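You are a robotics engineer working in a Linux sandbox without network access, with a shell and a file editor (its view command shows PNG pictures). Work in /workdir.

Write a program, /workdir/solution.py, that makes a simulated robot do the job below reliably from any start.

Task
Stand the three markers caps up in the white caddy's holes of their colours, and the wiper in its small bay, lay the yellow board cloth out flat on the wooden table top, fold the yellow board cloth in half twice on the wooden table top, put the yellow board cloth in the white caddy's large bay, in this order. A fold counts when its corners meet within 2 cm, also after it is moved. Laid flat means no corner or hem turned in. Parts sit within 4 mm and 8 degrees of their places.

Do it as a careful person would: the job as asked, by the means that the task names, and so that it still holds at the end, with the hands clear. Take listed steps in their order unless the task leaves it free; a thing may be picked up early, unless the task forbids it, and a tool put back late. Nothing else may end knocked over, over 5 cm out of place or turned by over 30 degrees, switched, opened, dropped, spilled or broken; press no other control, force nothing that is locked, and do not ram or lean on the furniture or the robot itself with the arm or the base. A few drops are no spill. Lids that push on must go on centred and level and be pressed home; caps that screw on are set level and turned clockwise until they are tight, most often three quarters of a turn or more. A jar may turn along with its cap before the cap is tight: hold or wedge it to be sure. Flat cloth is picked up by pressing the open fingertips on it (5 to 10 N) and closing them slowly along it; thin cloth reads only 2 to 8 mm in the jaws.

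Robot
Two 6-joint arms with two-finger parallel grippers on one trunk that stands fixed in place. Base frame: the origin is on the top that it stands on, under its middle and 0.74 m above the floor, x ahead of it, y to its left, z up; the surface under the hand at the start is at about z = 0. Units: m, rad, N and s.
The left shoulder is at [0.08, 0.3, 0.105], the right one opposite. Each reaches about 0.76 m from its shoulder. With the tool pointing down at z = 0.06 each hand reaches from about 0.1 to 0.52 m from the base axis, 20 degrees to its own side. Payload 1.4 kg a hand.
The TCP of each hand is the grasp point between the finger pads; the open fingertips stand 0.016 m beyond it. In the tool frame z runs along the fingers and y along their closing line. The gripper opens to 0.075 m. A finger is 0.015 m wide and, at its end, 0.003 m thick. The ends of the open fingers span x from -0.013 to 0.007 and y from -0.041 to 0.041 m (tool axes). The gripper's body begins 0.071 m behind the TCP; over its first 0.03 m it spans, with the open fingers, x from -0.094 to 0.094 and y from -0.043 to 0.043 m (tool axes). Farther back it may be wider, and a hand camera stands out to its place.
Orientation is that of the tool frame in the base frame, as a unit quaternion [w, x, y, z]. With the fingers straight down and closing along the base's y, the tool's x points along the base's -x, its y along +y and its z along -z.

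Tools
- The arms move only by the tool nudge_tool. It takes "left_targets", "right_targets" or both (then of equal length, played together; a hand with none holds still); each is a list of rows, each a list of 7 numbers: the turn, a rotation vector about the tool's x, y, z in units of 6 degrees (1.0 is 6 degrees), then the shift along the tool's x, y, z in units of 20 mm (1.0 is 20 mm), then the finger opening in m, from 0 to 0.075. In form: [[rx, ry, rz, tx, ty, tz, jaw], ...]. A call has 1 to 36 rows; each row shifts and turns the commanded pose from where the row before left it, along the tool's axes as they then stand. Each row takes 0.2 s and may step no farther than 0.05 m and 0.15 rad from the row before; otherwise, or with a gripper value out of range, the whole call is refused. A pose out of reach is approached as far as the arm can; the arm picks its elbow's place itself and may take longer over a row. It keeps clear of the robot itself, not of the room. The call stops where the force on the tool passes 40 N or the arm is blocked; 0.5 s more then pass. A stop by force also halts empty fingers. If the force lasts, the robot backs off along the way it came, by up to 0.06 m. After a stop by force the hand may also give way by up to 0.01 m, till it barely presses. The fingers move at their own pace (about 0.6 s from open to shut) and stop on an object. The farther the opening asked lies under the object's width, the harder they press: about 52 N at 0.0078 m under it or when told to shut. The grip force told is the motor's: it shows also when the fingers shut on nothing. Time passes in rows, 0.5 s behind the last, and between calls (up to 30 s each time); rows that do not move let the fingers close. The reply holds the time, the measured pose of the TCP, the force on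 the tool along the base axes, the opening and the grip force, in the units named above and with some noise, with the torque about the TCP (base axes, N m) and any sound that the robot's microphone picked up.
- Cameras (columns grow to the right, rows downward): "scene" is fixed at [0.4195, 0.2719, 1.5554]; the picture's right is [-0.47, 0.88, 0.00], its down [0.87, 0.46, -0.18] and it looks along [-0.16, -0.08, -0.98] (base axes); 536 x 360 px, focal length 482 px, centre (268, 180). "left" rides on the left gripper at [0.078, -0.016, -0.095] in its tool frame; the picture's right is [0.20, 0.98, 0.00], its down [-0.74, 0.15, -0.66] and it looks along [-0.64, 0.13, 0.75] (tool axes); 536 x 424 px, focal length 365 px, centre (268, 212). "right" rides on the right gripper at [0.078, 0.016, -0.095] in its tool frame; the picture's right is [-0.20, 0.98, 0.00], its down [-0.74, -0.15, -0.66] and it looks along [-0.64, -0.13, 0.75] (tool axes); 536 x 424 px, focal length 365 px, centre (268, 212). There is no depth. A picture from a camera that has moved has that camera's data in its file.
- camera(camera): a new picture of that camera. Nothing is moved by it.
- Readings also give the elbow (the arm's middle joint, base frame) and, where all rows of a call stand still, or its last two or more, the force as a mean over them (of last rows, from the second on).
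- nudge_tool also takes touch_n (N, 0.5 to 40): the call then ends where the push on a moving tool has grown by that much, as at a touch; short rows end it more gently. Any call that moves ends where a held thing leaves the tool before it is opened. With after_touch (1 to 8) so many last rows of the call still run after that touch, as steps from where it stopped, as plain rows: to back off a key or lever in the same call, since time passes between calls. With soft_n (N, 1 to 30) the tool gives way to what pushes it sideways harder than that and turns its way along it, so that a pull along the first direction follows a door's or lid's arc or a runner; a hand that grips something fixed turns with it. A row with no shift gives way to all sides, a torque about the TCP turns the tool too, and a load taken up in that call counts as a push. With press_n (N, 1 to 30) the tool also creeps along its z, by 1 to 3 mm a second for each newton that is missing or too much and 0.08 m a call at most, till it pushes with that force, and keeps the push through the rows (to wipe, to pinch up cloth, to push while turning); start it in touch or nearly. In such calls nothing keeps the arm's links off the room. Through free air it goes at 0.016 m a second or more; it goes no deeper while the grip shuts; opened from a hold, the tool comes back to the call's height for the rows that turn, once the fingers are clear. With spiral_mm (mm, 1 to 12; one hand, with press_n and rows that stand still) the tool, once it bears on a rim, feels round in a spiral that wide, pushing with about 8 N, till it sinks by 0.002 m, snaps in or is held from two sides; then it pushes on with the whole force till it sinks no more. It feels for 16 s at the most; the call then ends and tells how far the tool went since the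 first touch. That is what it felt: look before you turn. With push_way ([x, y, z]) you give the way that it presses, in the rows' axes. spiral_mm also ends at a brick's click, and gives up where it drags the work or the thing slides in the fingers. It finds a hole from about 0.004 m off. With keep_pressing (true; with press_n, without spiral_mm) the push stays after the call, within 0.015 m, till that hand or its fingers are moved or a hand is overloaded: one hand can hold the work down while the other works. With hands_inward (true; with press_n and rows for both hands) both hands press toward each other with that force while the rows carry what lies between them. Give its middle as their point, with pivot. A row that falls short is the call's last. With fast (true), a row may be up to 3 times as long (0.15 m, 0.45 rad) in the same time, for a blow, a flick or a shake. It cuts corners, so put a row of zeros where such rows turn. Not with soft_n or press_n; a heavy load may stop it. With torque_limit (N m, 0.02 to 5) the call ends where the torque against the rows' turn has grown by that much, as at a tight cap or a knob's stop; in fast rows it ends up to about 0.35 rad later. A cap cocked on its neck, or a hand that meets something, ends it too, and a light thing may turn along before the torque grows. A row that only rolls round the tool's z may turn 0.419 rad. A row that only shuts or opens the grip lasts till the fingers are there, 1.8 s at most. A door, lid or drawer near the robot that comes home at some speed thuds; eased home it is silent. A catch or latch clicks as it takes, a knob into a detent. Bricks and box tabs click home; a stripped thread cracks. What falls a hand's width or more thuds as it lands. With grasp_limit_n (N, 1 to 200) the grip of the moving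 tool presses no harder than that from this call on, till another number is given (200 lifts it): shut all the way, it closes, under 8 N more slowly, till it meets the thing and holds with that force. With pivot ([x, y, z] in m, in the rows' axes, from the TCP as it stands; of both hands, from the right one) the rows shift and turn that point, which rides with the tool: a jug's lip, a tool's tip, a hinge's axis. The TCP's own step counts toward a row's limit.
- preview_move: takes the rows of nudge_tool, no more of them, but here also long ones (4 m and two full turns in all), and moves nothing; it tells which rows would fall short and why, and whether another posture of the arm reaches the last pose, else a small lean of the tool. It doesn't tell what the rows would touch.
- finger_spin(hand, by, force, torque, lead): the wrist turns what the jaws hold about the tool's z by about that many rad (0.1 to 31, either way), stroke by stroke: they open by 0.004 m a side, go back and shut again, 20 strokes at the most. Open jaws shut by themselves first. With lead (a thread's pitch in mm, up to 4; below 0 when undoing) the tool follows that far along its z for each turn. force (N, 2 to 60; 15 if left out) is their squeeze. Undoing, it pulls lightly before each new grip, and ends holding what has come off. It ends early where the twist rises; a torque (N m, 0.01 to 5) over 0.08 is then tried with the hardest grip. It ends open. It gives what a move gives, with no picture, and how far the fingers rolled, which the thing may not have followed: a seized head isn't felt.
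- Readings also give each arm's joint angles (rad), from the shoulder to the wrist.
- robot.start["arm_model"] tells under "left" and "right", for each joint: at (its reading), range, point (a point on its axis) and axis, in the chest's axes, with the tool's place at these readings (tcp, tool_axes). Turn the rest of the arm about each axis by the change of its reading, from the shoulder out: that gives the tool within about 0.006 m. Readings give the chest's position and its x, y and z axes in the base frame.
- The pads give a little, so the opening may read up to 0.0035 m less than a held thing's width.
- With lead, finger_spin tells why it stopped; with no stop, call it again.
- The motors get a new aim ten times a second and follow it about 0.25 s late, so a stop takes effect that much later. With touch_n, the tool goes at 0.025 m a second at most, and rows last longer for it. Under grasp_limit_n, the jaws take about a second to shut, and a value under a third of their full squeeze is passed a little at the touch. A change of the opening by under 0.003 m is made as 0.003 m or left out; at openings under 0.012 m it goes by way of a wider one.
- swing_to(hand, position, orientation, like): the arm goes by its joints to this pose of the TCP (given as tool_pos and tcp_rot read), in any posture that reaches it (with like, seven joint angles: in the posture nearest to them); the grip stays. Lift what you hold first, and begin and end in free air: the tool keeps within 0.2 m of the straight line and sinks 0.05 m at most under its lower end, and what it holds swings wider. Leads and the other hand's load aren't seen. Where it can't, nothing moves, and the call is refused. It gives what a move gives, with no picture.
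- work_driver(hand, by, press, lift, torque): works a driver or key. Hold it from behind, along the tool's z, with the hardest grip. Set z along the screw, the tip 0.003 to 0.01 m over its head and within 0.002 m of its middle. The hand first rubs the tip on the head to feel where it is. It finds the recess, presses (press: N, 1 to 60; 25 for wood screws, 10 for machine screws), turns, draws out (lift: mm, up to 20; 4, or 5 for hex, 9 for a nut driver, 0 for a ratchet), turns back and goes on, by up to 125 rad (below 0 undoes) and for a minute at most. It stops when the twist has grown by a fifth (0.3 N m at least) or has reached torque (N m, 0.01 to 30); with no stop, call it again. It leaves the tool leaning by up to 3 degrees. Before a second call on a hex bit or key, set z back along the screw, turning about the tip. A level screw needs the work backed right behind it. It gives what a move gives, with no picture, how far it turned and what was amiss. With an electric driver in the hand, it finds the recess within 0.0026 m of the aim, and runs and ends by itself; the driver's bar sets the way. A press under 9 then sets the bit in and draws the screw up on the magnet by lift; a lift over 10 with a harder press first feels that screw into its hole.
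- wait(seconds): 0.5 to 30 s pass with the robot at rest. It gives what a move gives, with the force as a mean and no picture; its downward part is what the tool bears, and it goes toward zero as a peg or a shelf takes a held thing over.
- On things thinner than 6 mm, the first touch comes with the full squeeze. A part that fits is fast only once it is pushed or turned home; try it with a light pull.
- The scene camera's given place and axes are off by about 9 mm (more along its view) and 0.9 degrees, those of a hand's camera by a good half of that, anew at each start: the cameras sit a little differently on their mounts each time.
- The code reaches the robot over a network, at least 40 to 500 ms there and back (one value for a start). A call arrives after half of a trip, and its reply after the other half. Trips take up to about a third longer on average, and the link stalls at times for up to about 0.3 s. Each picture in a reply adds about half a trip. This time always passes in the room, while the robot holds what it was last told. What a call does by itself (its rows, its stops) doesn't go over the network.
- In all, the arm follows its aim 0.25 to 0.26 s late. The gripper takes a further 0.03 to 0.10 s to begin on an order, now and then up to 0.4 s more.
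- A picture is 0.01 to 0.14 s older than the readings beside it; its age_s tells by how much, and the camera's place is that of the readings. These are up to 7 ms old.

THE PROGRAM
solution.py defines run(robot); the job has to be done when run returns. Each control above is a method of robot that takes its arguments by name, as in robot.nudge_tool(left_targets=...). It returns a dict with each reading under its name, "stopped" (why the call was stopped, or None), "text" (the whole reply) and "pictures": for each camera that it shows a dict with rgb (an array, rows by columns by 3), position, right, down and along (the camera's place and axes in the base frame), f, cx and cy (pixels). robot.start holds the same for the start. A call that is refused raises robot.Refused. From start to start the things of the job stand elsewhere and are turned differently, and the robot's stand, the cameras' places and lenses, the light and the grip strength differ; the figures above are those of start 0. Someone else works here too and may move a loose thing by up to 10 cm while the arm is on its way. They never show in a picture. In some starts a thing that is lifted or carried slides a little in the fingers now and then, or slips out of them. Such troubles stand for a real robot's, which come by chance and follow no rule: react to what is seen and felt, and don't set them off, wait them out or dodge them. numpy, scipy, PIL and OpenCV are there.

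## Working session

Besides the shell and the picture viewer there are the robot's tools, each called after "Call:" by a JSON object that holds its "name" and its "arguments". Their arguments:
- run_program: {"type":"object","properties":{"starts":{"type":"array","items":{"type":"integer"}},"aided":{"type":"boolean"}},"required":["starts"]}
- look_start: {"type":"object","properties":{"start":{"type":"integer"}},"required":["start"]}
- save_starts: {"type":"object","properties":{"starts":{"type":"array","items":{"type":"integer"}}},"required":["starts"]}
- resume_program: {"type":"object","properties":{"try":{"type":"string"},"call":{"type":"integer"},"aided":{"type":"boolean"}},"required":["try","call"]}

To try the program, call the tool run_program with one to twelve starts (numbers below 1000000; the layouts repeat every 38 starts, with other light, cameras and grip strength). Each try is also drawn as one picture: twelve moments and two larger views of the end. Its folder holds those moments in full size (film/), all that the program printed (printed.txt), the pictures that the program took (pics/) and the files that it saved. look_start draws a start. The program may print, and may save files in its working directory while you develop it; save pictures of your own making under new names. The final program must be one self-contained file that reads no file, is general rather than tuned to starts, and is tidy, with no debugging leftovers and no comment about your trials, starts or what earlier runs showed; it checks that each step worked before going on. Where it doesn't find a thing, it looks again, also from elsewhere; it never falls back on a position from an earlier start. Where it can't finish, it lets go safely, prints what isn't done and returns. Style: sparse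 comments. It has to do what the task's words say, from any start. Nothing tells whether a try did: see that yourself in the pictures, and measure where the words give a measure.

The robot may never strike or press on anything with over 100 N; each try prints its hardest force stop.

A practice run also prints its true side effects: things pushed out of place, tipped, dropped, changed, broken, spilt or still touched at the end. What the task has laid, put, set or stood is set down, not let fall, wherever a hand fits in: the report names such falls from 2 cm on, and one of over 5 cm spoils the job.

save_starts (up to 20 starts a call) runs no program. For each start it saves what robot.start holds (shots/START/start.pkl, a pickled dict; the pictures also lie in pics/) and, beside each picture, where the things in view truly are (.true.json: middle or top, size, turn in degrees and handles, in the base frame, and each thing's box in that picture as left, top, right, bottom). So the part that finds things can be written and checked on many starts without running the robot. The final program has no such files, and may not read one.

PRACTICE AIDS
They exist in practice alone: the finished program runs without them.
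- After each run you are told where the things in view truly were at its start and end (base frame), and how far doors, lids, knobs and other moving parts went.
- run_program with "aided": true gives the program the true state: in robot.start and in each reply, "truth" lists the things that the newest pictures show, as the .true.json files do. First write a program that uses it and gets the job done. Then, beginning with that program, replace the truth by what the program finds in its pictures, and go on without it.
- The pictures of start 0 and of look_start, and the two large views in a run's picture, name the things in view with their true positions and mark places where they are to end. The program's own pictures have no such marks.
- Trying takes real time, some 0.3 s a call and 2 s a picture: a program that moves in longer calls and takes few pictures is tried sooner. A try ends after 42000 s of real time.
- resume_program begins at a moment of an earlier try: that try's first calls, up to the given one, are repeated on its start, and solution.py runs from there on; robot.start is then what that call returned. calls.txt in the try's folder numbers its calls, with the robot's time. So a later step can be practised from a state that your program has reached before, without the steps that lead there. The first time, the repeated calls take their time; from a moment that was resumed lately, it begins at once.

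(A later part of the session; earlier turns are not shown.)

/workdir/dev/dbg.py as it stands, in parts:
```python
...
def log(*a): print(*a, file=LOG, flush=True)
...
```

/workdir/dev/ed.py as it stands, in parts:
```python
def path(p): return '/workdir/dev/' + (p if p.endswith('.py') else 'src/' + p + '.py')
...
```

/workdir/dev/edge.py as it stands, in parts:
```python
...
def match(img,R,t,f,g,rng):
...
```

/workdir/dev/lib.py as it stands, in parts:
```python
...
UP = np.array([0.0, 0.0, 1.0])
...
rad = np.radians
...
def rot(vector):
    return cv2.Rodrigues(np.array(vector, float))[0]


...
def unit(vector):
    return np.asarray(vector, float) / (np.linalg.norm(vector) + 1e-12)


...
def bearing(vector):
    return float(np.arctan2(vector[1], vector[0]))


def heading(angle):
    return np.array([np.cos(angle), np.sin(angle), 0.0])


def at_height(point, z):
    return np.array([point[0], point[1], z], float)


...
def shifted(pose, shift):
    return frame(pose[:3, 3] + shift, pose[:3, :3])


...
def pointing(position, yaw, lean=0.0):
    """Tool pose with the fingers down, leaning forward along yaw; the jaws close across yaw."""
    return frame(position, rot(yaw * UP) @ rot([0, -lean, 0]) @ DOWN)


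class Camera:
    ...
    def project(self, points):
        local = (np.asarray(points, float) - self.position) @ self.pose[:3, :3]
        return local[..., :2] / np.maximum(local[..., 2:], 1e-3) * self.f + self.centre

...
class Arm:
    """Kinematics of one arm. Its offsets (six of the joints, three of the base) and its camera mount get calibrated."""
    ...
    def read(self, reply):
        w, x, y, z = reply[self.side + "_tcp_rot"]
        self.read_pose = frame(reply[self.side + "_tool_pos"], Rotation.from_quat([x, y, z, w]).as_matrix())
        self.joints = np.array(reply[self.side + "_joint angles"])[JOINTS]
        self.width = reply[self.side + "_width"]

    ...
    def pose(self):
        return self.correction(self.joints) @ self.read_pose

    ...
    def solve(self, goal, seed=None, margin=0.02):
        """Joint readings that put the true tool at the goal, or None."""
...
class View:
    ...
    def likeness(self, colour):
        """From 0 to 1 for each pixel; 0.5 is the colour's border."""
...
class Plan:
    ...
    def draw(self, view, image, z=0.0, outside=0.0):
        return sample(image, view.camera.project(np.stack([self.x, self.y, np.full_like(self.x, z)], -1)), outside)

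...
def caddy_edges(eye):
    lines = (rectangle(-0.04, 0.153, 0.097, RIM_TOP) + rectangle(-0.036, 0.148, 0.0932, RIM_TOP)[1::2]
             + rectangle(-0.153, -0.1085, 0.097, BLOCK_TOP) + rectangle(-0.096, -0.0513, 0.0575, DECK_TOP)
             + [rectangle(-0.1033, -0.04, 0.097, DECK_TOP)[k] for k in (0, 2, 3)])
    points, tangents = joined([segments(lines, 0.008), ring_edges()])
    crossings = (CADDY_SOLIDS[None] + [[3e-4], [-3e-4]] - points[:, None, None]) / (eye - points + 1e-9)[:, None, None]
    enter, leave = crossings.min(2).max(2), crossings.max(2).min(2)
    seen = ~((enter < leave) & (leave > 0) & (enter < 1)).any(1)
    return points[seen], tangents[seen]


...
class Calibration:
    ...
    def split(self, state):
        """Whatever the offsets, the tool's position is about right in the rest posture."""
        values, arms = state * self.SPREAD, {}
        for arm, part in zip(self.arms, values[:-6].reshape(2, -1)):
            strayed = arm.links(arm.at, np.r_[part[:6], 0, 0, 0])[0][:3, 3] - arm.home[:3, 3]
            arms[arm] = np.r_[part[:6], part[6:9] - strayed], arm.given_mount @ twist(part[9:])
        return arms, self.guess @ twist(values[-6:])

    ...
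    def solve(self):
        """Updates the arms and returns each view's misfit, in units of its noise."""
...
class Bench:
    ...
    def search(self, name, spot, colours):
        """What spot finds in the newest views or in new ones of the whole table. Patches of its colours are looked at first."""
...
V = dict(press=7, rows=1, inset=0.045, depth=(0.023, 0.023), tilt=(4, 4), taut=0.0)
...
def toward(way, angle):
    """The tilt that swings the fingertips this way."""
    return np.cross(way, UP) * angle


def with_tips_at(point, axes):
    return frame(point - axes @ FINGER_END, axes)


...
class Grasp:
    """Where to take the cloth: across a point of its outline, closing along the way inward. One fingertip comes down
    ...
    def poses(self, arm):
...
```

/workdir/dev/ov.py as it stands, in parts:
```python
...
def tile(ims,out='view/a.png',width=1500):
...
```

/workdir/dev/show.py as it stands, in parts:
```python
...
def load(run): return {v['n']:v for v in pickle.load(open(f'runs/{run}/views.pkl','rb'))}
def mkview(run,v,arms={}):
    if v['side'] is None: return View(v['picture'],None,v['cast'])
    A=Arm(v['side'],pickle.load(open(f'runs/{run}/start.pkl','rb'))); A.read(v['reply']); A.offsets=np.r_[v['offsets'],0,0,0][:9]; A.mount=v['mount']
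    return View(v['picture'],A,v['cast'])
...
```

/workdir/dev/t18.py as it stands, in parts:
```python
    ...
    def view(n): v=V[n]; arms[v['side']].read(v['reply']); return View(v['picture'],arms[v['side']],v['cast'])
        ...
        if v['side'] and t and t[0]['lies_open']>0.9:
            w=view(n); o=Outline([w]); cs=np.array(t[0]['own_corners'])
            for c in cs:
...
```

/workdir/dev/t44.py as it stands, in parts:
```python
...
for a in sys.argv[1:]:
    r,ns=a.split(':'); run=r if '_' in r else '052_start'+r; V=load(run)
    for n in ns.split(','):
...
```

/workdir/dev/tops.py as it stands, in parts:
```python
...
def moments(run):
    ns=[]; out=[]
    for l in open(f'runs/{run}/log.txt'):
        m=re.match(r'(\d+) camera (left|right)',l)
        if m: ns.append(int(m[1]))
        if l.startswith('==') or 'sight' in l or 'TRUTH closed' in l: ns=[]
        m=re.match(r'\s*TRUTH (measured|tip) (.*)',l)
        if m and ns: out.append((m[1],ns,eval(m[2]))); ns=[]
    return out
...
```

```bash
cd /workdir; cat > dev/t46.py <<'EOF'
import sys,re,glob; sys.path.insert(0,'dev'); from show import *
def tail(view,line,thr):
    camera=view.camera
    labels=ndimage.label(view.likeness("yellow")*view.clear>thr,np.ones((3,3)))[0]
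    sure=np.bincount(labels[view.likeness("yellow")*view.clear>0.6],minlength=2)[1:]
    pixels=np.argwhere(labels==sure.argmax()+1)[:,::-1]
    if sure.max()<200: return None
    rays=np.c_[(pixels-camera.centre)/camera.f,np.ones(len(pixels))]@camera.pose[:3,:3].T
    way=at_height(line-camera.position,0)
    pts=camera.position+rays*(way@way/(rays@way))[:,None]
    k=pts[:,2].argmin(); s=(pts-pts[k])@np.cross(UP,unit(way)); band=(np.abs(pts[:,2]-pts[k,2]-0.018)<0.002)&(np.abs(s)<0.04)
    return pts[k],pixels[k],np.ptp(s[band]) if band.any() else 0,labels==sure.argmax()+1
ims=[]
for s in sys.argv[1:]:
    run='052_start'+s; V=load(run); L=open(f'runs/{run}/log.txt').read().splitlines(); C=None; cnt=0
    for i,l in enumerate(L):
        m=re.match(r'\s*TRUTH high (.*)',l)
        if m: t=eval(m[1]); C=np.array(t[0])/1000 if t else None; first=True
        if 'crossing' in l and C is not None:
            n=int(L[i-1].split()[0]); v=mkview(run,V[n]); t=[x for x in V[n]['truth'] if 'cloth' in x['name']]
            if not t: continue
            Cn=np.array(t[0]['own_corners']); tip=Cn[Cn[:,2].argmin()]
            r=[tail(v,tip,thr) for thr in (0.5,0.25)]
            if r[0] is None: continue
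            e=[(x[0]-tip)*1000 for x in r]
            if max(np.abs(e[0]))>8 and cnt<4:
                cnt+=1
                print(s,n,(tip*1000).round(),[x.round() for x in e],[round(x[2]*1000) for x in r])
                im=draw(V[n],1,[]); im[r[0][3]]=im[r[0][3]]//2+np.uint8([0,0,120]); cv2.circle(im,tuple(int(q) for q in v.camera.project(tip)),5,(255,0,255),1); cv2.circle(im,tuple(int(q) for q in r[1][1]),3,(0,255,0),1)
                im=cv2.resize(im[::-1,::-1],None,fx=.6,fy=.6); cv2.putText(im,f's{s} {n}',(4,14),0,.5,(255,255,255)); ims.append(im)
tile(ims[:24],width=1950)
EOF
python3 dev/t46.py 21 22 24 25 27 29
```

```text
21 139 [376.  93. 224.] [array([-7.,  3., 27.]), array([-5.,  2., 25.])] [42, 41]
21 143 [376.  92. 224.] [array([-7.,  2., 33.]), array([-6.,  2., 33.])] [16, 18]
21 147 [376.  92. 224.] [array([-8.,  2., 34.]), array([-7.,  2., 33.])] [12, 15]
21 225 [368. 133. 229.] [array([  6., -13.,  -4.]), array([  7., -14.,  -4.])] [63, 61]
22 172 [383. 105. 201.] [array([-1.,  0., 13.]), array([ 0., -0., 10.])] [5, 8]
22 176 [384. 111. 201.] [array([ 1., -0., 10.]), array([ 0., -0.,  9.])] [5, 6]
22 180 [380. 104. 201.] [array([-4.,  1., 20.]), array([-2.,  0., 16.])] [12, 13]
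22 203 [300. 114. 230.] [array([17., -1., 16.]), array([17., -1., 16.])] [17, 17]
24 143 [343.  95. 239.] [array([-1.,  3., 20.]), array([-0.,  1., 14.])] [18, 14]
24 187 [285. 169. 239.] [array([ 19., -20.,  18.]), array([ 19., -20.,  17.])] [27, 27]
24 189 [257. 131. 238.] [array([49.,  5., 48.]), array([49.,  5., 47.])] [27, 26]
24 191 [290. 157. 235.] [array([ 14., -23.,  40.]), array([ 12., -19.,  29.])] [25, 23]
25 189 [376. 143. 244.] [array([-26.,   8.,  48.]), array([-1.,  0., 13.])] [20, 14]
25 193 [378. 123. 244.] [array([-28.,   9.,  46.]), array([-1.,  0., 14.])] [26, 14]
25 197 [379. 129. 244.] [array([-28.,   9.,  47.]), array([-28.,   9.,  47.])] [21, 38]
25 223 [321. 155. 286.] [array([13., -2.,  8.]), array([ 8., -1.,  1.])] [26, 19]
27 159 [409. 131. 331.] [array([-30.,  71.,  52.]), array([-39.,  92.,  49.])] [59, 47]
27 163 [389. 143. 327.] [array([-20.,  77.,  27.]), array([-20.,  77.,  27.])] [47, 47]
27 195 [320. 104. 259.] [array([-7., 14.,  4.]), array([-0.,  1., -3.])] [51, 45]
27 241 [318.  68. 329.] [array([-3., 12., 14.]), array([ 1., -4.,  1.])] [24, 22]
```

View /workdir/view/a.png

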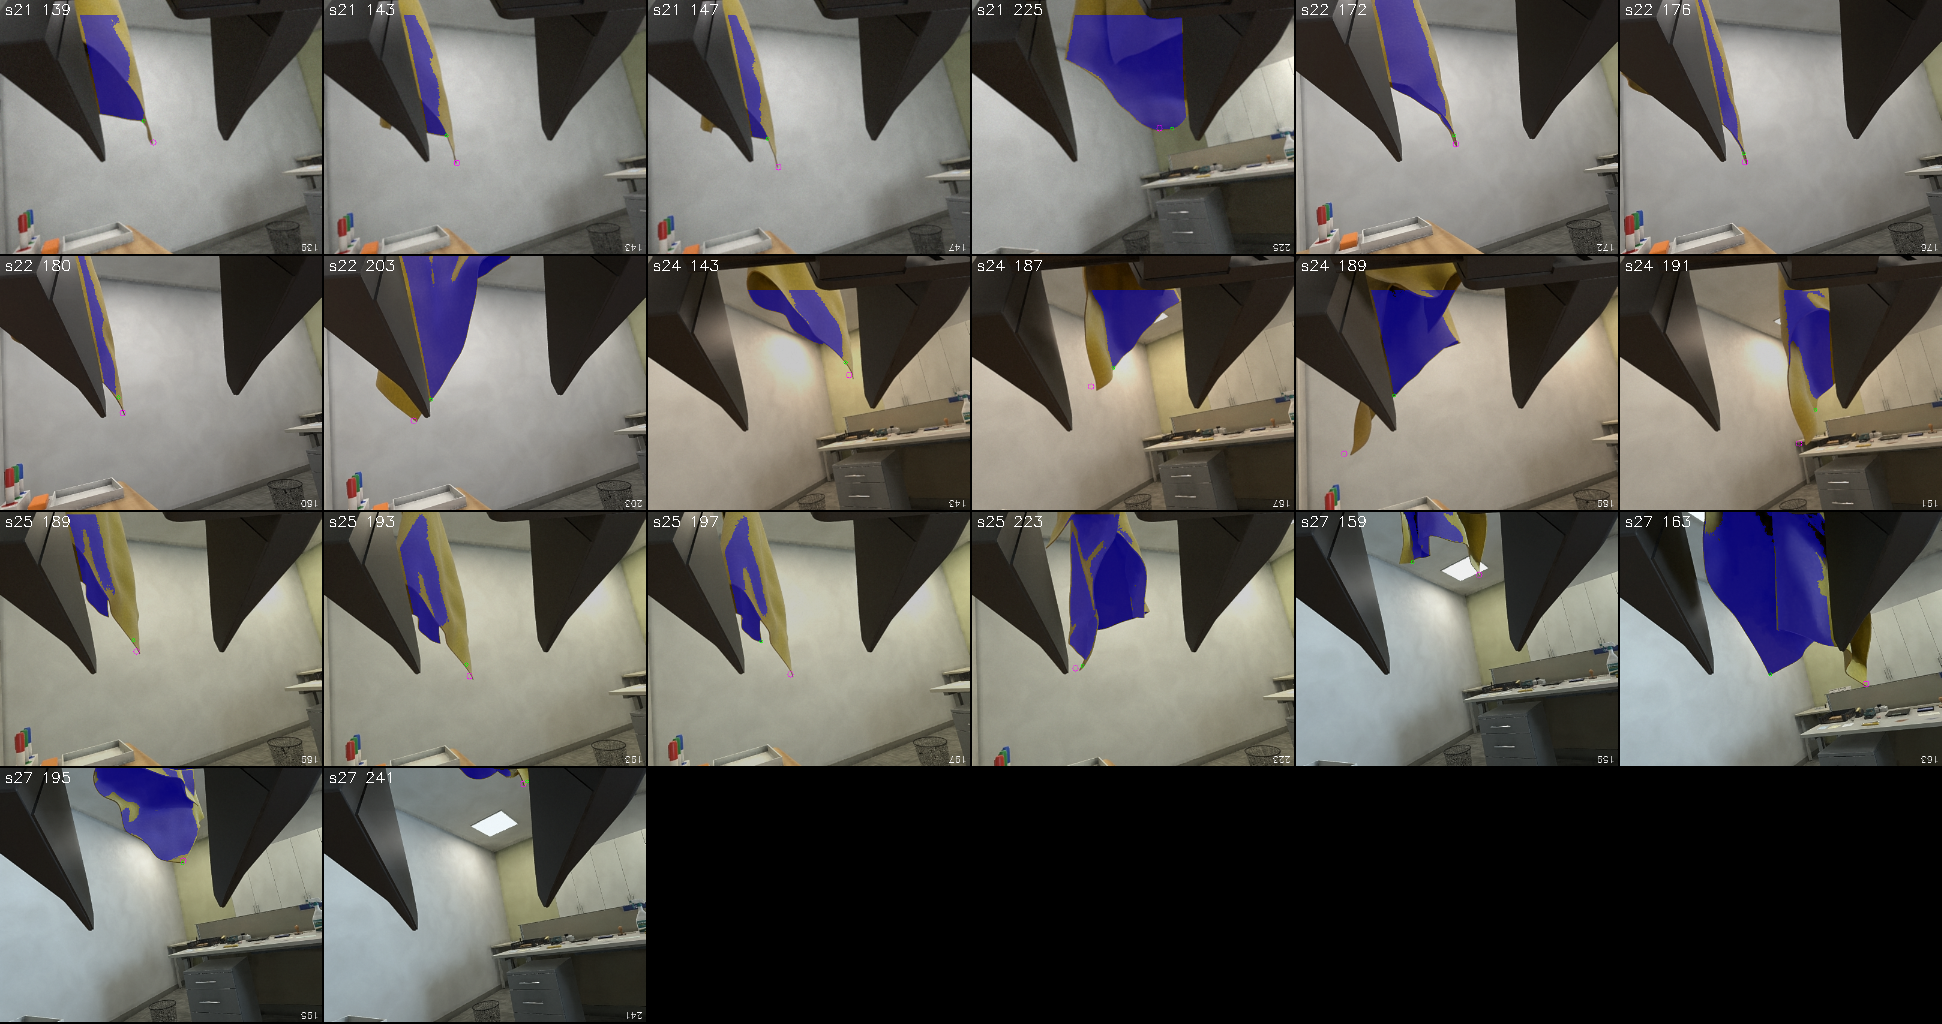

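```bash
cd /workdir; cat > dev/t47.py <<'EOF'
import sys,re,glob; sys.path.insert(0,'dev'); from show import *
ims=[]
for s,ns in (('21',(139,225)),('24',(143,191)),('25',(189,223)),('27',(159,163)),('22',(174,)),('29',(243,)),('31',(304,)),('26',(136,))):
    run='052_start'+s; V=load(run)
    for n in ns:
        n=min((k for k in V if V[k]["side"]=='right'),key=lambda k:abs(k-n))
        v=mkview(run,V[n]); a,b=v.log[...,0]-v.log[...,1],v.log[...,2]-v.log[...,1]
        im=draw(V[n],1,[]); m=np.minimum(-b-0.2,(a-0.04)*3)>0
        m2=np.minimum(-b-0.28,(a-0.06)*3)>0
        im[m&(v.clear>0)]=(255,0,0); im[m2&(v.clear>0)]=(0,0,255)
        im=cv2.resize(im[::-1,::-1],None,fx=.7,fy=.7); cv2.putText(im,f's{s} {n}',(4,14),0,.5,(255,255,255)); ims.append(im)
tile(ims,width=1600)
EOF
python3 dev/t47.py
```

```text
(no output)
```

View /workdir/view/a.png

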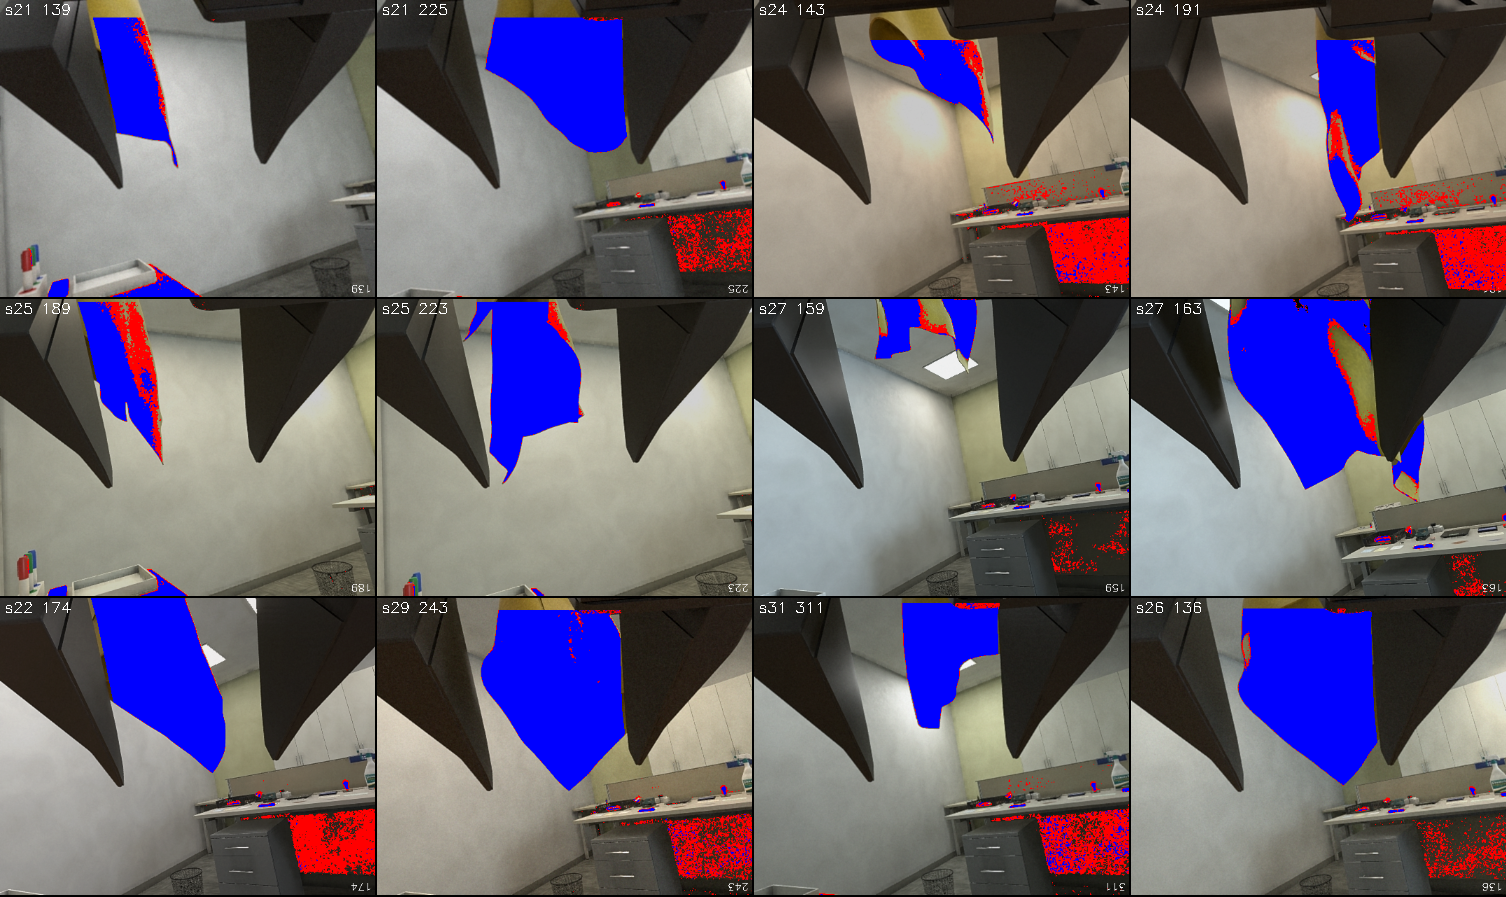

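```bash
cd /workdir
cat > dev/t48.py <<'EOF'
import sys,pickle; sys.path.insert(0,'dev'); from lib import *
S=pickle.load(open('runs/052_start22/start.pkl','rb'))
for side,y,yaw0 in (('left',0.21,-90),('right',0.0,90)):
  A=Arm(side,S); print(side,np.degrees(A.limits).round())
  for skew in (-15,0,10):
    out=[]
    for tilt in (0,2,4,7):
      best=[]
      for leans in ((0,),(0,4,8,12,16),(20,25,30)):
        xs=[]
        for x in np.arange(0.38,0.53,0.005):
          ok=False
          for lean in leans:
            inward=heading(rad(180+skew)); yaw=rad(yaw0+skew)
            axes=rot(toward(inward,rad(tilt)))@pointing(UP,yaw,rad(17+lean))[:3,:3]
            pose=with_tips_at(np.array([x-0.008,y,0]),axes)
            h=A.solve(shifted(pose,0.028*UP),margin=0.04)
            if h is not None and A.solve(pose,h) is not None: ok=True;break
          if ok: xs.append(x)
        best.append(int(max(xs)*1000) if xs else 0)
      out.append((tilt,best))
    print(' skew',skew,out)
EOF
python3 dev/t48.py
```

```text
left [[-148.  173.]
 [ -88.  118.]
 [   2.  175.]
 [ -88.   88.]
 [   2.  178.]
 [-118.  118.]]
 skew -15 [(0, [530, 530, 510]), (2, [525, 525, 495]), (4, [515, 515, 480]), (7, [490, 490, 460])]
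 skew 0 [(0, [530, 530, 530]), (2, [530, 530, 530]), (4, [530, 530, 530]), (7, [510, 525, 525])]
 skew 10 [(0, [530, 530, 530]), (2, [530, 530, 530]), (4, [530, 530, 530]), (7, [525, 530, 530])]
right [[-148.  173.]
 [ -88.  118.]
 [   2.  175.]
 [ -88.   88.]
 [   2.  178.]
 [-118.  118.]]
 skew -15 [(0, [495, 530, 530]), (2, [490, 530, 530]), (4, [485, 530, 530]), (7, [470, 530, 530])]
 skew 0 [(0, [490, 530, 530]), (2, [480, 525, 530]), (4, [470, 520, 530]), (7, [455, 505, 530])]
 skew 10 [(0, [485, 515, 530]), (2, [470, 505, 530]), (4, [460, 495, 520]), (7, [440, 480, 510])]
```

```bash
cd /workdir; cat > dev/t49.py <<'EOF'
import sys,pickle,re; sys.path.insert(0,'dev'); from lib import *
np.set_printoptions(precision=3,suppress=True,linewidth=150)
for s,call in ((22,294),(22,402),(25,264),(25,373),(32,304)):
    run=f'runs/052_start{s}'; S=pickle.load(open(run+'/start.pkl','rb')); st=pickle.load(open(f'{run}/state{call}.pkl','rb'))
    L=open(run+'/log.txt').read(); i=L.index(f'== take_hem call {call}'); Vv=eval(re.findall(r'VARIANT (.*)',L[:i])[-1]); q=re.findall(r'quad [\d.]+ (\[\[.*?\]\])',L[:i])[-1]; C=np.c_[np.array(eval(q))/1000,np.zeros(4)]
    print(s,call,Vv,q)
    for side,sign,k in (('left',-1,0),('right',1,1)):
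        A=Arm(side,S); vars(A).update(st['arms'][side]); along=unit(C[3]-C[2]); inward=np.cross(UP,along)
        p=C[2]+along*Vv['inset'] if sign>0 else C[3]-along*Vv['inset']
        res=[]
        for tilt in (0,4,8):
            g=Grasp(p,inward,0.02,tilt=rad(tilt),yaw=bearing(sign*along),lean=rad(17)); r=''
            for pose in g.poses(A):
                h=A.solve(shifted(pose,0.028*UP),margin=0.04); h0=A.solve(shifted(pose,0.028*UP),margin=-0.3)
                r+='+' if h is not None else '-'
            res.append((tilt,r))
        print('  ',side,p,np.degrees(A.offsets[:6]).round(1),res,None if h0 is None else np.degrees(A.solve(shifted(next(g.poses(A)),0.028*UP),margin=-0.3)).round())
EOF
python3 dev/t49.py
```

```text
22 294 {'press': 7, 'rows': 4, 'inset': 0.018, 'depth': (0.016, 0.02), 'tilt': (8, 8), 'taut': 0.0, 'side': 2} [[197, 288], [184, 12], [416, -19], [471, 264]]
   left [0.468 0.246 0.   ] [ 0.4  0.1  0.1 -2.6  1.3  1.8] [(0, '+++++'), (4, '+++++'), (8, '-----')] [  6.  43.  63.  86.  72. -97.]
   right [ 0.419 -0.001  0.   ] [ 0.2  0.2  0.6  2.8  1.2 -1.6] [(0, '+++++'), (4, '+++++'), (8, '+++++')] [ 38.  42.  63.  63.  72. -37.]
22 402 {'press': 4, 'rows': 1, 'inset': 0.045, 'depth': (0.012, 0.02), 'tilt': (8, 0), 'taut': 0.008, 'side': 2} [[213, 269], [189, -6], [445, -43], [501, 235]]
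   left [0.492 0.191 0.   ] [ 0.4  0.1  0.1 -2.6  1.3  1.8] [(0, '+++++'), (4, '++++-'), (8, '-----')] [ 12.  54.  44.  92.  72. -90.]
   right [0.454 0.001 0.   ] [ 0.2  0.2  0.6  2.8  1.2 -1.6] [(0, '+++++'), (4, '+++++'), (8, '+++++')] [ 36.  52.  46.  71.  72. -39.]
25 264 {'press': 7, 'rows': 1, 'inset': 0.018, 'depth': (0.016, 0.024), 'tilt': (8, 0), 'taut': 0.008, 'side': 2} [[186, 278], [161, 42], [367, -53], [465, 216]]
   left [0.459 0.199 0.   ] [ 0.   0.3 -0.  -2.9 -0.2  1.4] [(0, '+++++'), (4, '++++-'), (8, '-----')] [ 13.  44.  62.  87.  74. -99.]
   right [ 0.373 -0.036  0.   ] [ 0.2  0.3 -0.  -1.9  0.5  1. ] [(0, '+++++'), (4, '+++++'), (8, '+++++')] [ 36.  31.  82.  58.  74. -32.]
25 373 {'press': 4, 'rows': 4, 'inset': 0.018, 'depth': (0.012, 0.016), 'tilt': (8, 8), 'taut': 0.008, 'side': 2} [[188, 270], [201, -19], [487, 10], [464, 295]]
   left [0.465 0.277 0.   ] [ 0.   0.3 -0.  -2.9 -0.2  1.4] [(0, '+++++'), (4, '+++++'), (8, '+++++')] [  2.  40.  68.  81.  72. -85.]
   right [0.486 0.028 0.   ] [ 0.2  0.3 -0.  -1.9  0.5  1. ] [(0, '--+++'), (4, '----+'), (8, '-----')] None
32 304 {'press': 7, 'rows': 1, 'inset': 0.018, 'depth': (0.012, 0.024), 'tilt': (8, 8), 'taut': 0.008, 'side': 2} [[168, 263], [199, -21], [485, 11], [453, 299]]
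   left [0.455 0.281 0.   ] [-0.3  0.2  0.3  2.2 -0.7 -3.2] [(0, '+++++'), (4, '+++++'), (8, '+++++')] [  2.  33.  79.  71.  73. -79.]
   right [0.483 0.029 0.   ] [ 0.7  0.7 -0.2 -3.4  1.8 -0.6] [(0, '---++'), (4, '-----'), (8, '-----')] None
```

```bash
cd /workdir; python3 - <<'EOF'
import re,glob
for d in sorted(glob.glob('runs/052_start*')):
    L=[l for l in open(d+'/log.txt').read().splitlines() if re.match(r'\d+ t',l)]
    for i,l in enumerate(L):
        if 'press_n' in l and 'push_way' in l and re.search(r' [lr][14] \[',l):
            dt=float(re.match(r'\d+ t([\d.]+)',l)[1])-float(re.match(r'\d+ t([\d.]+)',L[i-1])[1])
            a=re.findall(r'([lr]\d) \[[^\]]*\] w(-?[\d.]+) g(\d+) f(-?\d+)',l); b=re.findall(r'([lr]\d) \[[^\]]*\] w(-?[\d.]+) g(\d+)',L[i+1])
            if any(int(x[2])<33 for x in a+b): print(d[-2:],l.split()[0],'dt%.1f'%dt,re.search(r"'press_n': (\d+)",l)[1],a,b,l.split('}')[1][:50],'|',L[i+1].split('roll')[-1][5:50])
EOF
grep -A1 "^311 t" runs/052_start30/log.txt | cut -c100-400
```

```text
22 247 dt5.8 7 [('l1', '2.2', '17', '8')] [('l3', '2.2', '16')]    |   
22 277 dt5.8 7 [('l1', '6.2', '6', '9')] [('l3', '2.2', '53')]    |  
22 436 dt5.9 4 [('l1', '2.5', '14', '7'), ('r1', '2.0', '53', '6')] [('l3', '2.5', '14'), ('r3', '2.0', '53')]    |   
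24 273 dt5.5 7 [('l1', '4.3', '10', '9')] [('l3', '2.7', '53')]    |  
24 491 dt7.2 7 [('l4', '0.0', '39', '8'), ('r4', '1.9', '16', '8')] [('l3', '0.0', '39'), ('r3', '1.9', '16')]    |  
24 499 dt6.3 7 [('l4', '0.0', '22', '9')] [('l3', '0.0', '23')]    |   
24 506 dt8.0 7 [('l4', '0.0', '4', '9')] [('l3', '0.0', '5')]    |  
25 321 dt6.6 4 [('l4', '2.7', '14', '6'), ('r4', '2.6', '53', '6')] [('l3', '2.7', '14'), ('r3', '2.6', '52')]    |   
25 389 dt6.8 7 [('l4', '1.3', '2', '9'), ('r4', '2.2', '25', '9')] [('l3', '0.8', '0'), ('r3', '2.2', '25')]    | stopped in row 3 (left hand): the held thing 
25 414 dt6.7 7 [('l4', '5.0', '14', '10')] [('l3', '2.2', '58')]    |  
25 505 dt1.4 7 [('l4', '10.2', '0', '0')] [('l2', '0.5', '58')]  stopped in row 3 (left hand): the held thing left | 'press_n': 7, 'push_way': [2.6471018838447504
26 297 dt5.6 4 [('l1', '8.9', '13', '7')] [('l3', '1.9', '46')]    |  
26 488 dt5.6 7 [('l1', '8.9', '9', '9')] [('l3', '1.9', '36')]    |  
27 357 dt5.7 7 [('l1', '2.0', '12', '9')] [('l3', '2.0', '12')]    |   
28 225 dt5.9 7 [('l1', '1.7', '0', '8')] [('l3', '0.0', '40')]    |   
28 314 dt6.9 4 [('l4', '2.0', '6', '7'), ('r4', '0.0', '26', '6')] [('l3', '2.0', '6'), ('r3', '0.0', '26')]    |   
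28 322 dt6.8 4 [('r4', '2.0', '2', '6')] [('r3', '0.0', '40')]    |  stopped in row 3 (right hand): the held thin
28 392 dt2.2 7 [('l4', '5.6', '12', '6')] [('l3', '4.5', '7')]    |   
29 408 dt16.0 7 [('l4', '0.0', '20', '8'), ('r4', '0.0', '38', '9')] [('l3', '0.0', '19'), ('r3', '0.0', '38')]    |  
29 426 dt7.2 7 [('l4', '0.0', '36', '9'), ('r4', '2.0', '5', '9')] [('l3', '0.0', '36'), ('r3', '1.7', '54')]    |  
29 449 dt5.8 7 [('l1', '0.6', '53', '10'), ('r1', '0.0', '2', '9')] [('l3', '0.6', '54'), ('r3', '0.0', '0')]    |  
30 290 dt6.3 7 [('l4', '2.2', '8', '10'), ('r4', '1.5', '48', '11')] [('l3', '2.2', '6'), ('r3', '1.5', '47')]    |   
30 352 dt6.7 4 [('l4', '5.9', '8', '6')] [('l3', '3.0', '56')]    |   
31 422 dt6.9 4 [('l4', '0.0', '20', '7'), ('r4', '7.7', '20', '6')] [('l3', '0.0', '20'), ('r3', '7.4', '17')]    |   
31 437 dt6.9 4 [('l4', '0.0', '21', '6')] [('l3', '0.0', '20')]    |  
32 284 dt4.5 4 [('l4', '8.4', '0', '0'), ('r4', '11.9', '0', '0')] [('l2', '2.0', '30'), ('r2', '4.0', '12')]  stopped in row 3 (left hand): the held thing left | 'press_n': 4, 'push_way': [0.2921935997809082
32 325 dt6.5 4 [('l4', '7.0', '8', '6'), ('r4', '0.6', '1', '5')] [('l3', '1.5', '55'), ('r3', '0.4', '0')]    |  
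32 375 dt6.3 7 [('l4', '1.0', '2', '8'), ('r4', '1.6', '60', '9')] [('l3', '0.7', '0'), ('r3', '1.6', '59')]    |   
32 451 dt6.9 7 [('l4', '0.0', '3', '9'), ('r4', '0.0', '46', '8')] [('l3', '0.0', '1'), ('r3', '0.0', '46')]    |  
32 460 dt6.7 7 [('l4', '0.2', '1', '10'), ('r4', '0.7', '37', '7')] [('l3', '0.2', '0'), ('r3', '0.6', '36')]    |  
32 469 dt11.3 7 [('l4', '0.0', '3', '8'), ('r4', '1.8', '32', '9')] [('l3', '0.0', '2'), ('r3', '1.6', '32')]    |  
   left hand out of reach, approached as far as the arm can: row 14 (row 14: the arm would meet the robot's body; short by 0.011 m and 0.0 rad)
```

```bash
cd /workdir; cp -r dev/src dev/old/src_0500; cat dev/src/g_parts.py
```

```text
MARKER_GRIP, MARKER_LEAN, WIPER_LEAN = 0.097, rad(20), rad(14)
SIDEWAYS = np.array([-0.7, 0.5, 1.5, 1.0, 0.4, 1.3])


def marker_grasp(marker, along=MARKER_GRIP, flip=0.0, lean=MARKER_LEAN):
    return marker @ pointing([along, 0, MARKER_RADIUS], np.pi + flip, lean)


def upright(foot, held, yaw):
    """The tool pose, pointing along yaw, that stands the held marker on this spot."""
    axes = pointing(foot, yaw + np.pi, MARKER_LEAN - np.pi / 2)[:3, :3]
    tilt = np.cross(axes @ held[:3, 0], UP)
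    axes = rot(unit(tilt) * np.arcsin(np.linalg.norm(tilt))) @ axes
    return frame(foot - axes @ held[:3, 3], axes)


def wiper_grasp(wiper):
    return wiper @ pointing([-0.01, 0, 0.031], 0.0, WIPER_LEAN)


def above(pose, *heights):
    return [shifted(pose, height * UP) for height in heights]


class Parts:
    """Puts the markers and the wiper into the caddy with the left hand."""

    def __init__(self, bench):
        self.bench, self.body, self.arm = bench, bench.body, bench.left
        self.taken_at = None

    def lower(self, goal, force=6):
        """Goes to the goal unless something is in the way; tells how far above it the tool stopped."""
        self.body.go(self.arm, goal, speed=0.04, touch_n=force)
        return self.arm.position[2] - goal[2, 3]

    def take(self, grasp, width):
        self.body.settle(self.arm, shifted(grasp, 0.02 * UP), 0.002, 2)
        if self.lower(grasp) > 0.006:
            raise Setback("something is in the way")
        self.body.grip({self.arm: 0.0})
        self.taken_at = self.arm.pose
        if abs(self.arm.width - width) > 0.0045:
            raise Setback("the grip missed")

    def release(self, jaw):
        self.body.grip({self.arm: min(jaw, JAW_OPEN)})
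        self.arm.load, self.taken_at = np.zeros((0, 3)), None

    def put_back(self):
        """Sets whatever is still held down where it came from."""
        arm = self.arm
        if self.taken_at is not None and arm.width > 0.008:
            with suppress(Setback):
                if distance(arm.position, self.taken_at[:3, 3]) > 0.02:
                    self.body.travel({arm: shifted(self.taken_at, 0.05 * UP)})
                    self.lower(self.taken_at)
        self.release(max(arm.width + 0.018, 0.036))

    def repeat(self, name, move, is_done):
        for _ in range(6):
            try:
                move()
                if is_done():
                    return
            except Setback:
                self.put_back()
            self.bench.views = []
            self.bench.look()
        raise Failed(f"the {name} could not be put in its place")

    def find_marker(self, colour):
        bench = self.bench
        marker = bench.search(f"{colour} marker", lambda view: rough_marker(view, colour, bench.caddy), [colour])
        self.arm.jaw = JAW_OPEN
        view = bench.look_over(self.arm, apply(marker, [MARKER_LENGTH / 2, 0, 0]))
        return lying(partial(rough_marker, view, colour, bench.caddy), partial(fit_marker, view, colour))

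    def take_marker(self, colour, marker, *how):
        """Returns the marker's pose in the hand."""
        arm = self.arm
        arm.jaw = 0.036
        self.body.go(arm, *above(marker_grasp(marker, *how), 0.07, 0.028))
        fit = fit_marker(self.bench.look(arm), colour, marker, NEARBY)
        if fit.share < 0.55:
            raise Setback("the marker has moved")
        self.take(marker_grasp(fit.pose, *how), 2 * MARKER_RADIUS)
        held = inverse(arm.pose) @ fit.pose
        axis = unit(held[:3, 0] * [1, 0, 1])
        arm.load = held[None, :3, 3]
        return frame(held[:3, 3] * [1, 0, 1], np.c_[axis, [0, 1, 0], np.cross(axis, [0, 1, 0])])

    def free_places(self):
        """Poses on the bare table in which a marker is easy to take, the roomiest first."""
        self.bench.look()
        room = np.float32(ndimage.distance_transform_edt(top_view(self.bench.views[:2], ["wood"], 0.0)[0] > 0.5) * TABLE.step)
        axis = np.outer(np.linspace(0, MARKER_LENGTH, 8), [1, 0, 0])
        places = [flat_frame(*(self.arm.base + reach * heading(angle) + MARKER_GRIP * heading(angle + turn))[:2], angle + turn + np.pi, MARKER_RADIUS)
                  for turn in rad([0, 35, -35, 75, -75]) for angle in rad(np.arange(20, -61, -10)) for reach in (0.25, 0.29)]
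        return sorted(places, key=lambda place: -min(sample(room, TABLE.to_cells(apply(place, axis))).min(), 0.04))

    def move_marker(self, colour, marker):
        """Lays a marker that lies awkwardly down again where it is easy to take."""
        arm, places = self.arm, self.free_places()
        for lean, along, flip in product(rad([0, 15, -15, 30]), (0.067, 0.04, 0.1, 0.02), (0, np.pi)):
            if self.body.allows(arm, above(marker_grasp(marker, along, flip, lean), 0.07, 0.0)):
                goals = (marker_grasp(place, along, flip, lean) for place in places)
                goal = next((goal for goal in goals if arm.solve(shifted(goal, 0.05 * UP), margin=0.1) is not None), None)
                if goal is not None:
                    self.take_marker(colour, marker, along, flip, lean)
                    self.taken_at = goal
                    self.put_back()
                    self.bench.look_over(arm, goal[:3, 3])
                    return
        raise Setback("the marker cannot be reached")

    def pick_marker(self, colour):
        marker = self.find_marker(colour)
        if not self.body.allows(self.arm, above(marker_grasp(marker), 0.07, 0.0)):
            self.move_marker(colour, marker)
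            marker = self.find_marker(colour)
        return self.take_marker(colour, marker)

    def hole_approach(self, hole, held):
        """The way to point, and the joint readings over the hole, that leave the wrist the most room."""
        arm, options = self.arm, []
        square = bearing(self.bench.caddy[:3, 0])
        seed = SIDEWAYS + np.eye(6)[0] * bearing(hole - arm.base) * arm.axes[0, 2]
        for turn in rad(np.arange(-24, 49, 4)):
            ends = [arm.solve(upright(at_height(hole, z), held, square + turn), seed) for z in (0.11, 0.0, BLOCK_TOP + 0.025)]
            if all(joints is not None for joints in ends):
                room = min(np.minimum(ends - arm.limits[:, 0], arm.limits[:, 1] - ends).min(), 0.4)
                options.append((room - 0.4 * abs(turn), square + turn, ends[-1]))
        if not options:
            raise Setback("a hole is out of reach")
        return max(options, key=lambda option: option[0])[1:]

    def insert_marker(self, colour, held):
        bench, arm = self.bench, self.arm
        hole = HOLES[bench.hole_colours.index(colour)]
        yaw, joints = self.hole_approach(apply(bench.caddy, hole), held)
        self.body.travel({arm: joints})
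        for _ in range(8):
            view = bench.look(arm)
            fit, caddy = held_marker(view, colour, held), bench.caddy_in(view)
            if arm.width < 0.012 or caddy is None:
                break
            held, mouth = fit.pose, apply(caddy, hole)
            arm.load = held[None, :3, 3]
            goal = upright(mouth + UP * 0.007, held, yaw)
            if self.body.miss(arm, goal) > 0.0017 or abs(arm.position[2] - goal[2, 3]) > 0.005:
                self.body.settle(arm, goal)
            elif self.lower(shifted(goal, -UP * (BLOCK_TOP + 0.005)), 5) > 0.012:
                self.body.go(arm, shifted(goal, UP * 0.008), speed=0.06)
            else:
                self.release(0.046)
                self.body.posts.append(at_height(mouth, MARKER_LENGTH + BAY_FLOOR))
                self.body.go(arm, shifted(arm.pose, UP * 0.07))
                return
        raise Setback("the marker did not go in")

    def caddy_views(self, point):
        """Views of a point of the caddy: from where the hand is, then from two places before it."""
        yield self.bench.look(self.arm)
        self.arm.jaw = JAW_OPEN
        for turn in (0.0, -0.5):
            way = bearing(apply(self.bench.caddy, point) - self.arm.base) + turn
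            yield self.bench.look_over(self.arm, apply(self.bench.caddy, point) - 0.13 * heading(way), way)

    def marker_stands(self, colour):
        foot = at_height(HOLES[self.bench.hole_colours.index(colour)], BAY_FLOOR)
        for view in self.caddy_views(foot):
            guess = self.bench.caddy @ frame(foot, rot([0, -np.pi / 2, 0]))
            fit = fit_marker(view, colour, guess, [0, 0.05, 0.05, 0.003, 0.005, 0.005])
            if fit.count >= 20 and sample(view.likeness(colour), view.camera.project(apply(fit.pose, [[CAP_MIDDLE, 0, 0]]))) > 0.5:
                return True
        return False

    def stand_marker(self, colour):
        self.repeat(f"{colour} marker", lambda: self.insert_marker(colour, self.pick_marker(colour)), lambda: self.marker_stands(colour))

    def pick_wiper(self):
        """Returns the wiper's pose in the hand."""
        bench, arm = self.bench, self.arm
        wiper = bench.search("wiper", rough_wiper, ["orange"])
        arm.jaw = JAW_OPEN
        out = bearing(wiper[:3, 3] - arm.base)
        view = bench.look_over(arm, wiper[:3, 3], out + wrap(bearing(wiper[:3, 0]) - out, np.pi))
        wiper = lying(partial(rough_wiper, view), partial(fit_wiper, view))
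        wiper = wiper @ flat_frame(0, 0, np.pi * (wiper[:3, 0] @ heading(out) < 0))
        arm.jaw = 0.057
        self.body.go(arm, shifted(wiper_grasp(wiper), 0.03 * UP))
        fit = fit_wiper(bench.look(arm), wiper, NEARBY)
        if fit.share < 0.55:
            raise Setback("the wiper has moved")
        self.take(wiper_grasp(fit.pose), 2 * WIPER_HALF[1] - 0.002)
        held = inverse(arm.pose) @ fit.pose
        arm.load = apply(held, [[-WIPER_HALF[0], 0, 0], [WIPER_HALF[0], 0, 0]])
        return frame(held[:3, 3] * [1, 0, 1], pointing(UP, 0, WIPER_LEAN)[:3, :3].T)

    def seat_wiper(self, held):
        bench, arm, caddy = self.bench, self.arm, self.bench.caddy
        out = bearing(apply(caddy, SMALL_BAY) - arm.base) - bearing(caddy[:3, 0])
        seat = flat_frame(*SMALL_BAY[:2], np.sign(wrap(out)) * np.pi / 2, BAY_FLOOR)

        def over(height, aside=0.0):
            return caddy @ shifted(seat, [aside, 0, height]) @ inverse(held)

        self.body.go(arm, arm.within_reach(shifted(arm.pose, 0.06 * UP), arm.joints), arm.within_reach(over(0.05, 0.06)))
        self.body.go(arm, over(0.032, 0.006), speed=0.1)
        for attempt in range(10):
            view = bench.look(arm)
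            if arm.width < 0.03:
                break
            held = fit_wiper(view, held, [0.01, 0.08, 0.01, 0.008, 0.002, 0.004], view.tool_camera).pose
            seen = bench.caddy_in(view)
            caddy = caddy if seen is None else seen
            goal = over(0.017)
            if self.body.miss(arm, goal) > (0.0016, 0.0026)[attempt % 3 == 2] or abs(arm.position[2] - goal[2, 3]) > 0.005:
                self.body.settle(arm, goal, 0.0013, 2)
            elif self.lower(over(-0.003)) > 0.008:
                self.body.go(arm, shifted(goal, UP * 0.008), speed=0.06)
            else:
                self.release(arm.width + 0.009)
                self.press_home(over(WIPER_TOP - apply(inverse(held), FINGERTIP)[2]))
                self.body.go(arm, arm.within_reach(over(0.04, 0.05)))
                return
        raise Setback("the wiper did not go in")

    def press_home(self, touch):
        """Feels for the wiper's back with the fingertips, and rubs it to and fro if it stands proud."""
        arm = self.arm
        self.body.go(arm, shifted(touch, 0.016 * UP), speed=0.05)
        self.body.grip({arm: 0.024})
        if self.lower(shifted(touch, -0.002 * UP), 5) > 0.006:
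            self.body.play({arm: [arm.read_pose @ frame([0, 0.005 * k, 0], np.eye(3)) for k in (1, 2, 1, 0, -1, -2, -1, 0)]}, press_n=4)
        is_proud = arm.position[2] - touch[2, 3] > 0.004
        self.body.go(arm, shifted(arm.pose, 0.03 * UP), speed=0.08)
        if is_proud:
            raise Setback("the wiper stands proud")

    def wiper_sits(self):
        for view in self.caddy_views(SMALL_BAY):
            caddy = self.bench.caddy_in(view)
            if caddy is not None:
                seat = caddy @ flat_frame(*SMALL_BAY[:2], np.pi / 2, BAY_FLOOR)
                fit = fit_wiper(view, seat, [0.05, 0.05, 0.05, 0.004, 0.004, 0.004])
                if fit.count >= 20 and distance(fit.pose[:3, 3], seat[:3, 3]) < 0.007:
                    return True
        return False

    def stow_wiper(self):
        self.repeat("wiper", lambda: self.seat_wiper(self.pick_wiper()), self.wiper_sits)
```

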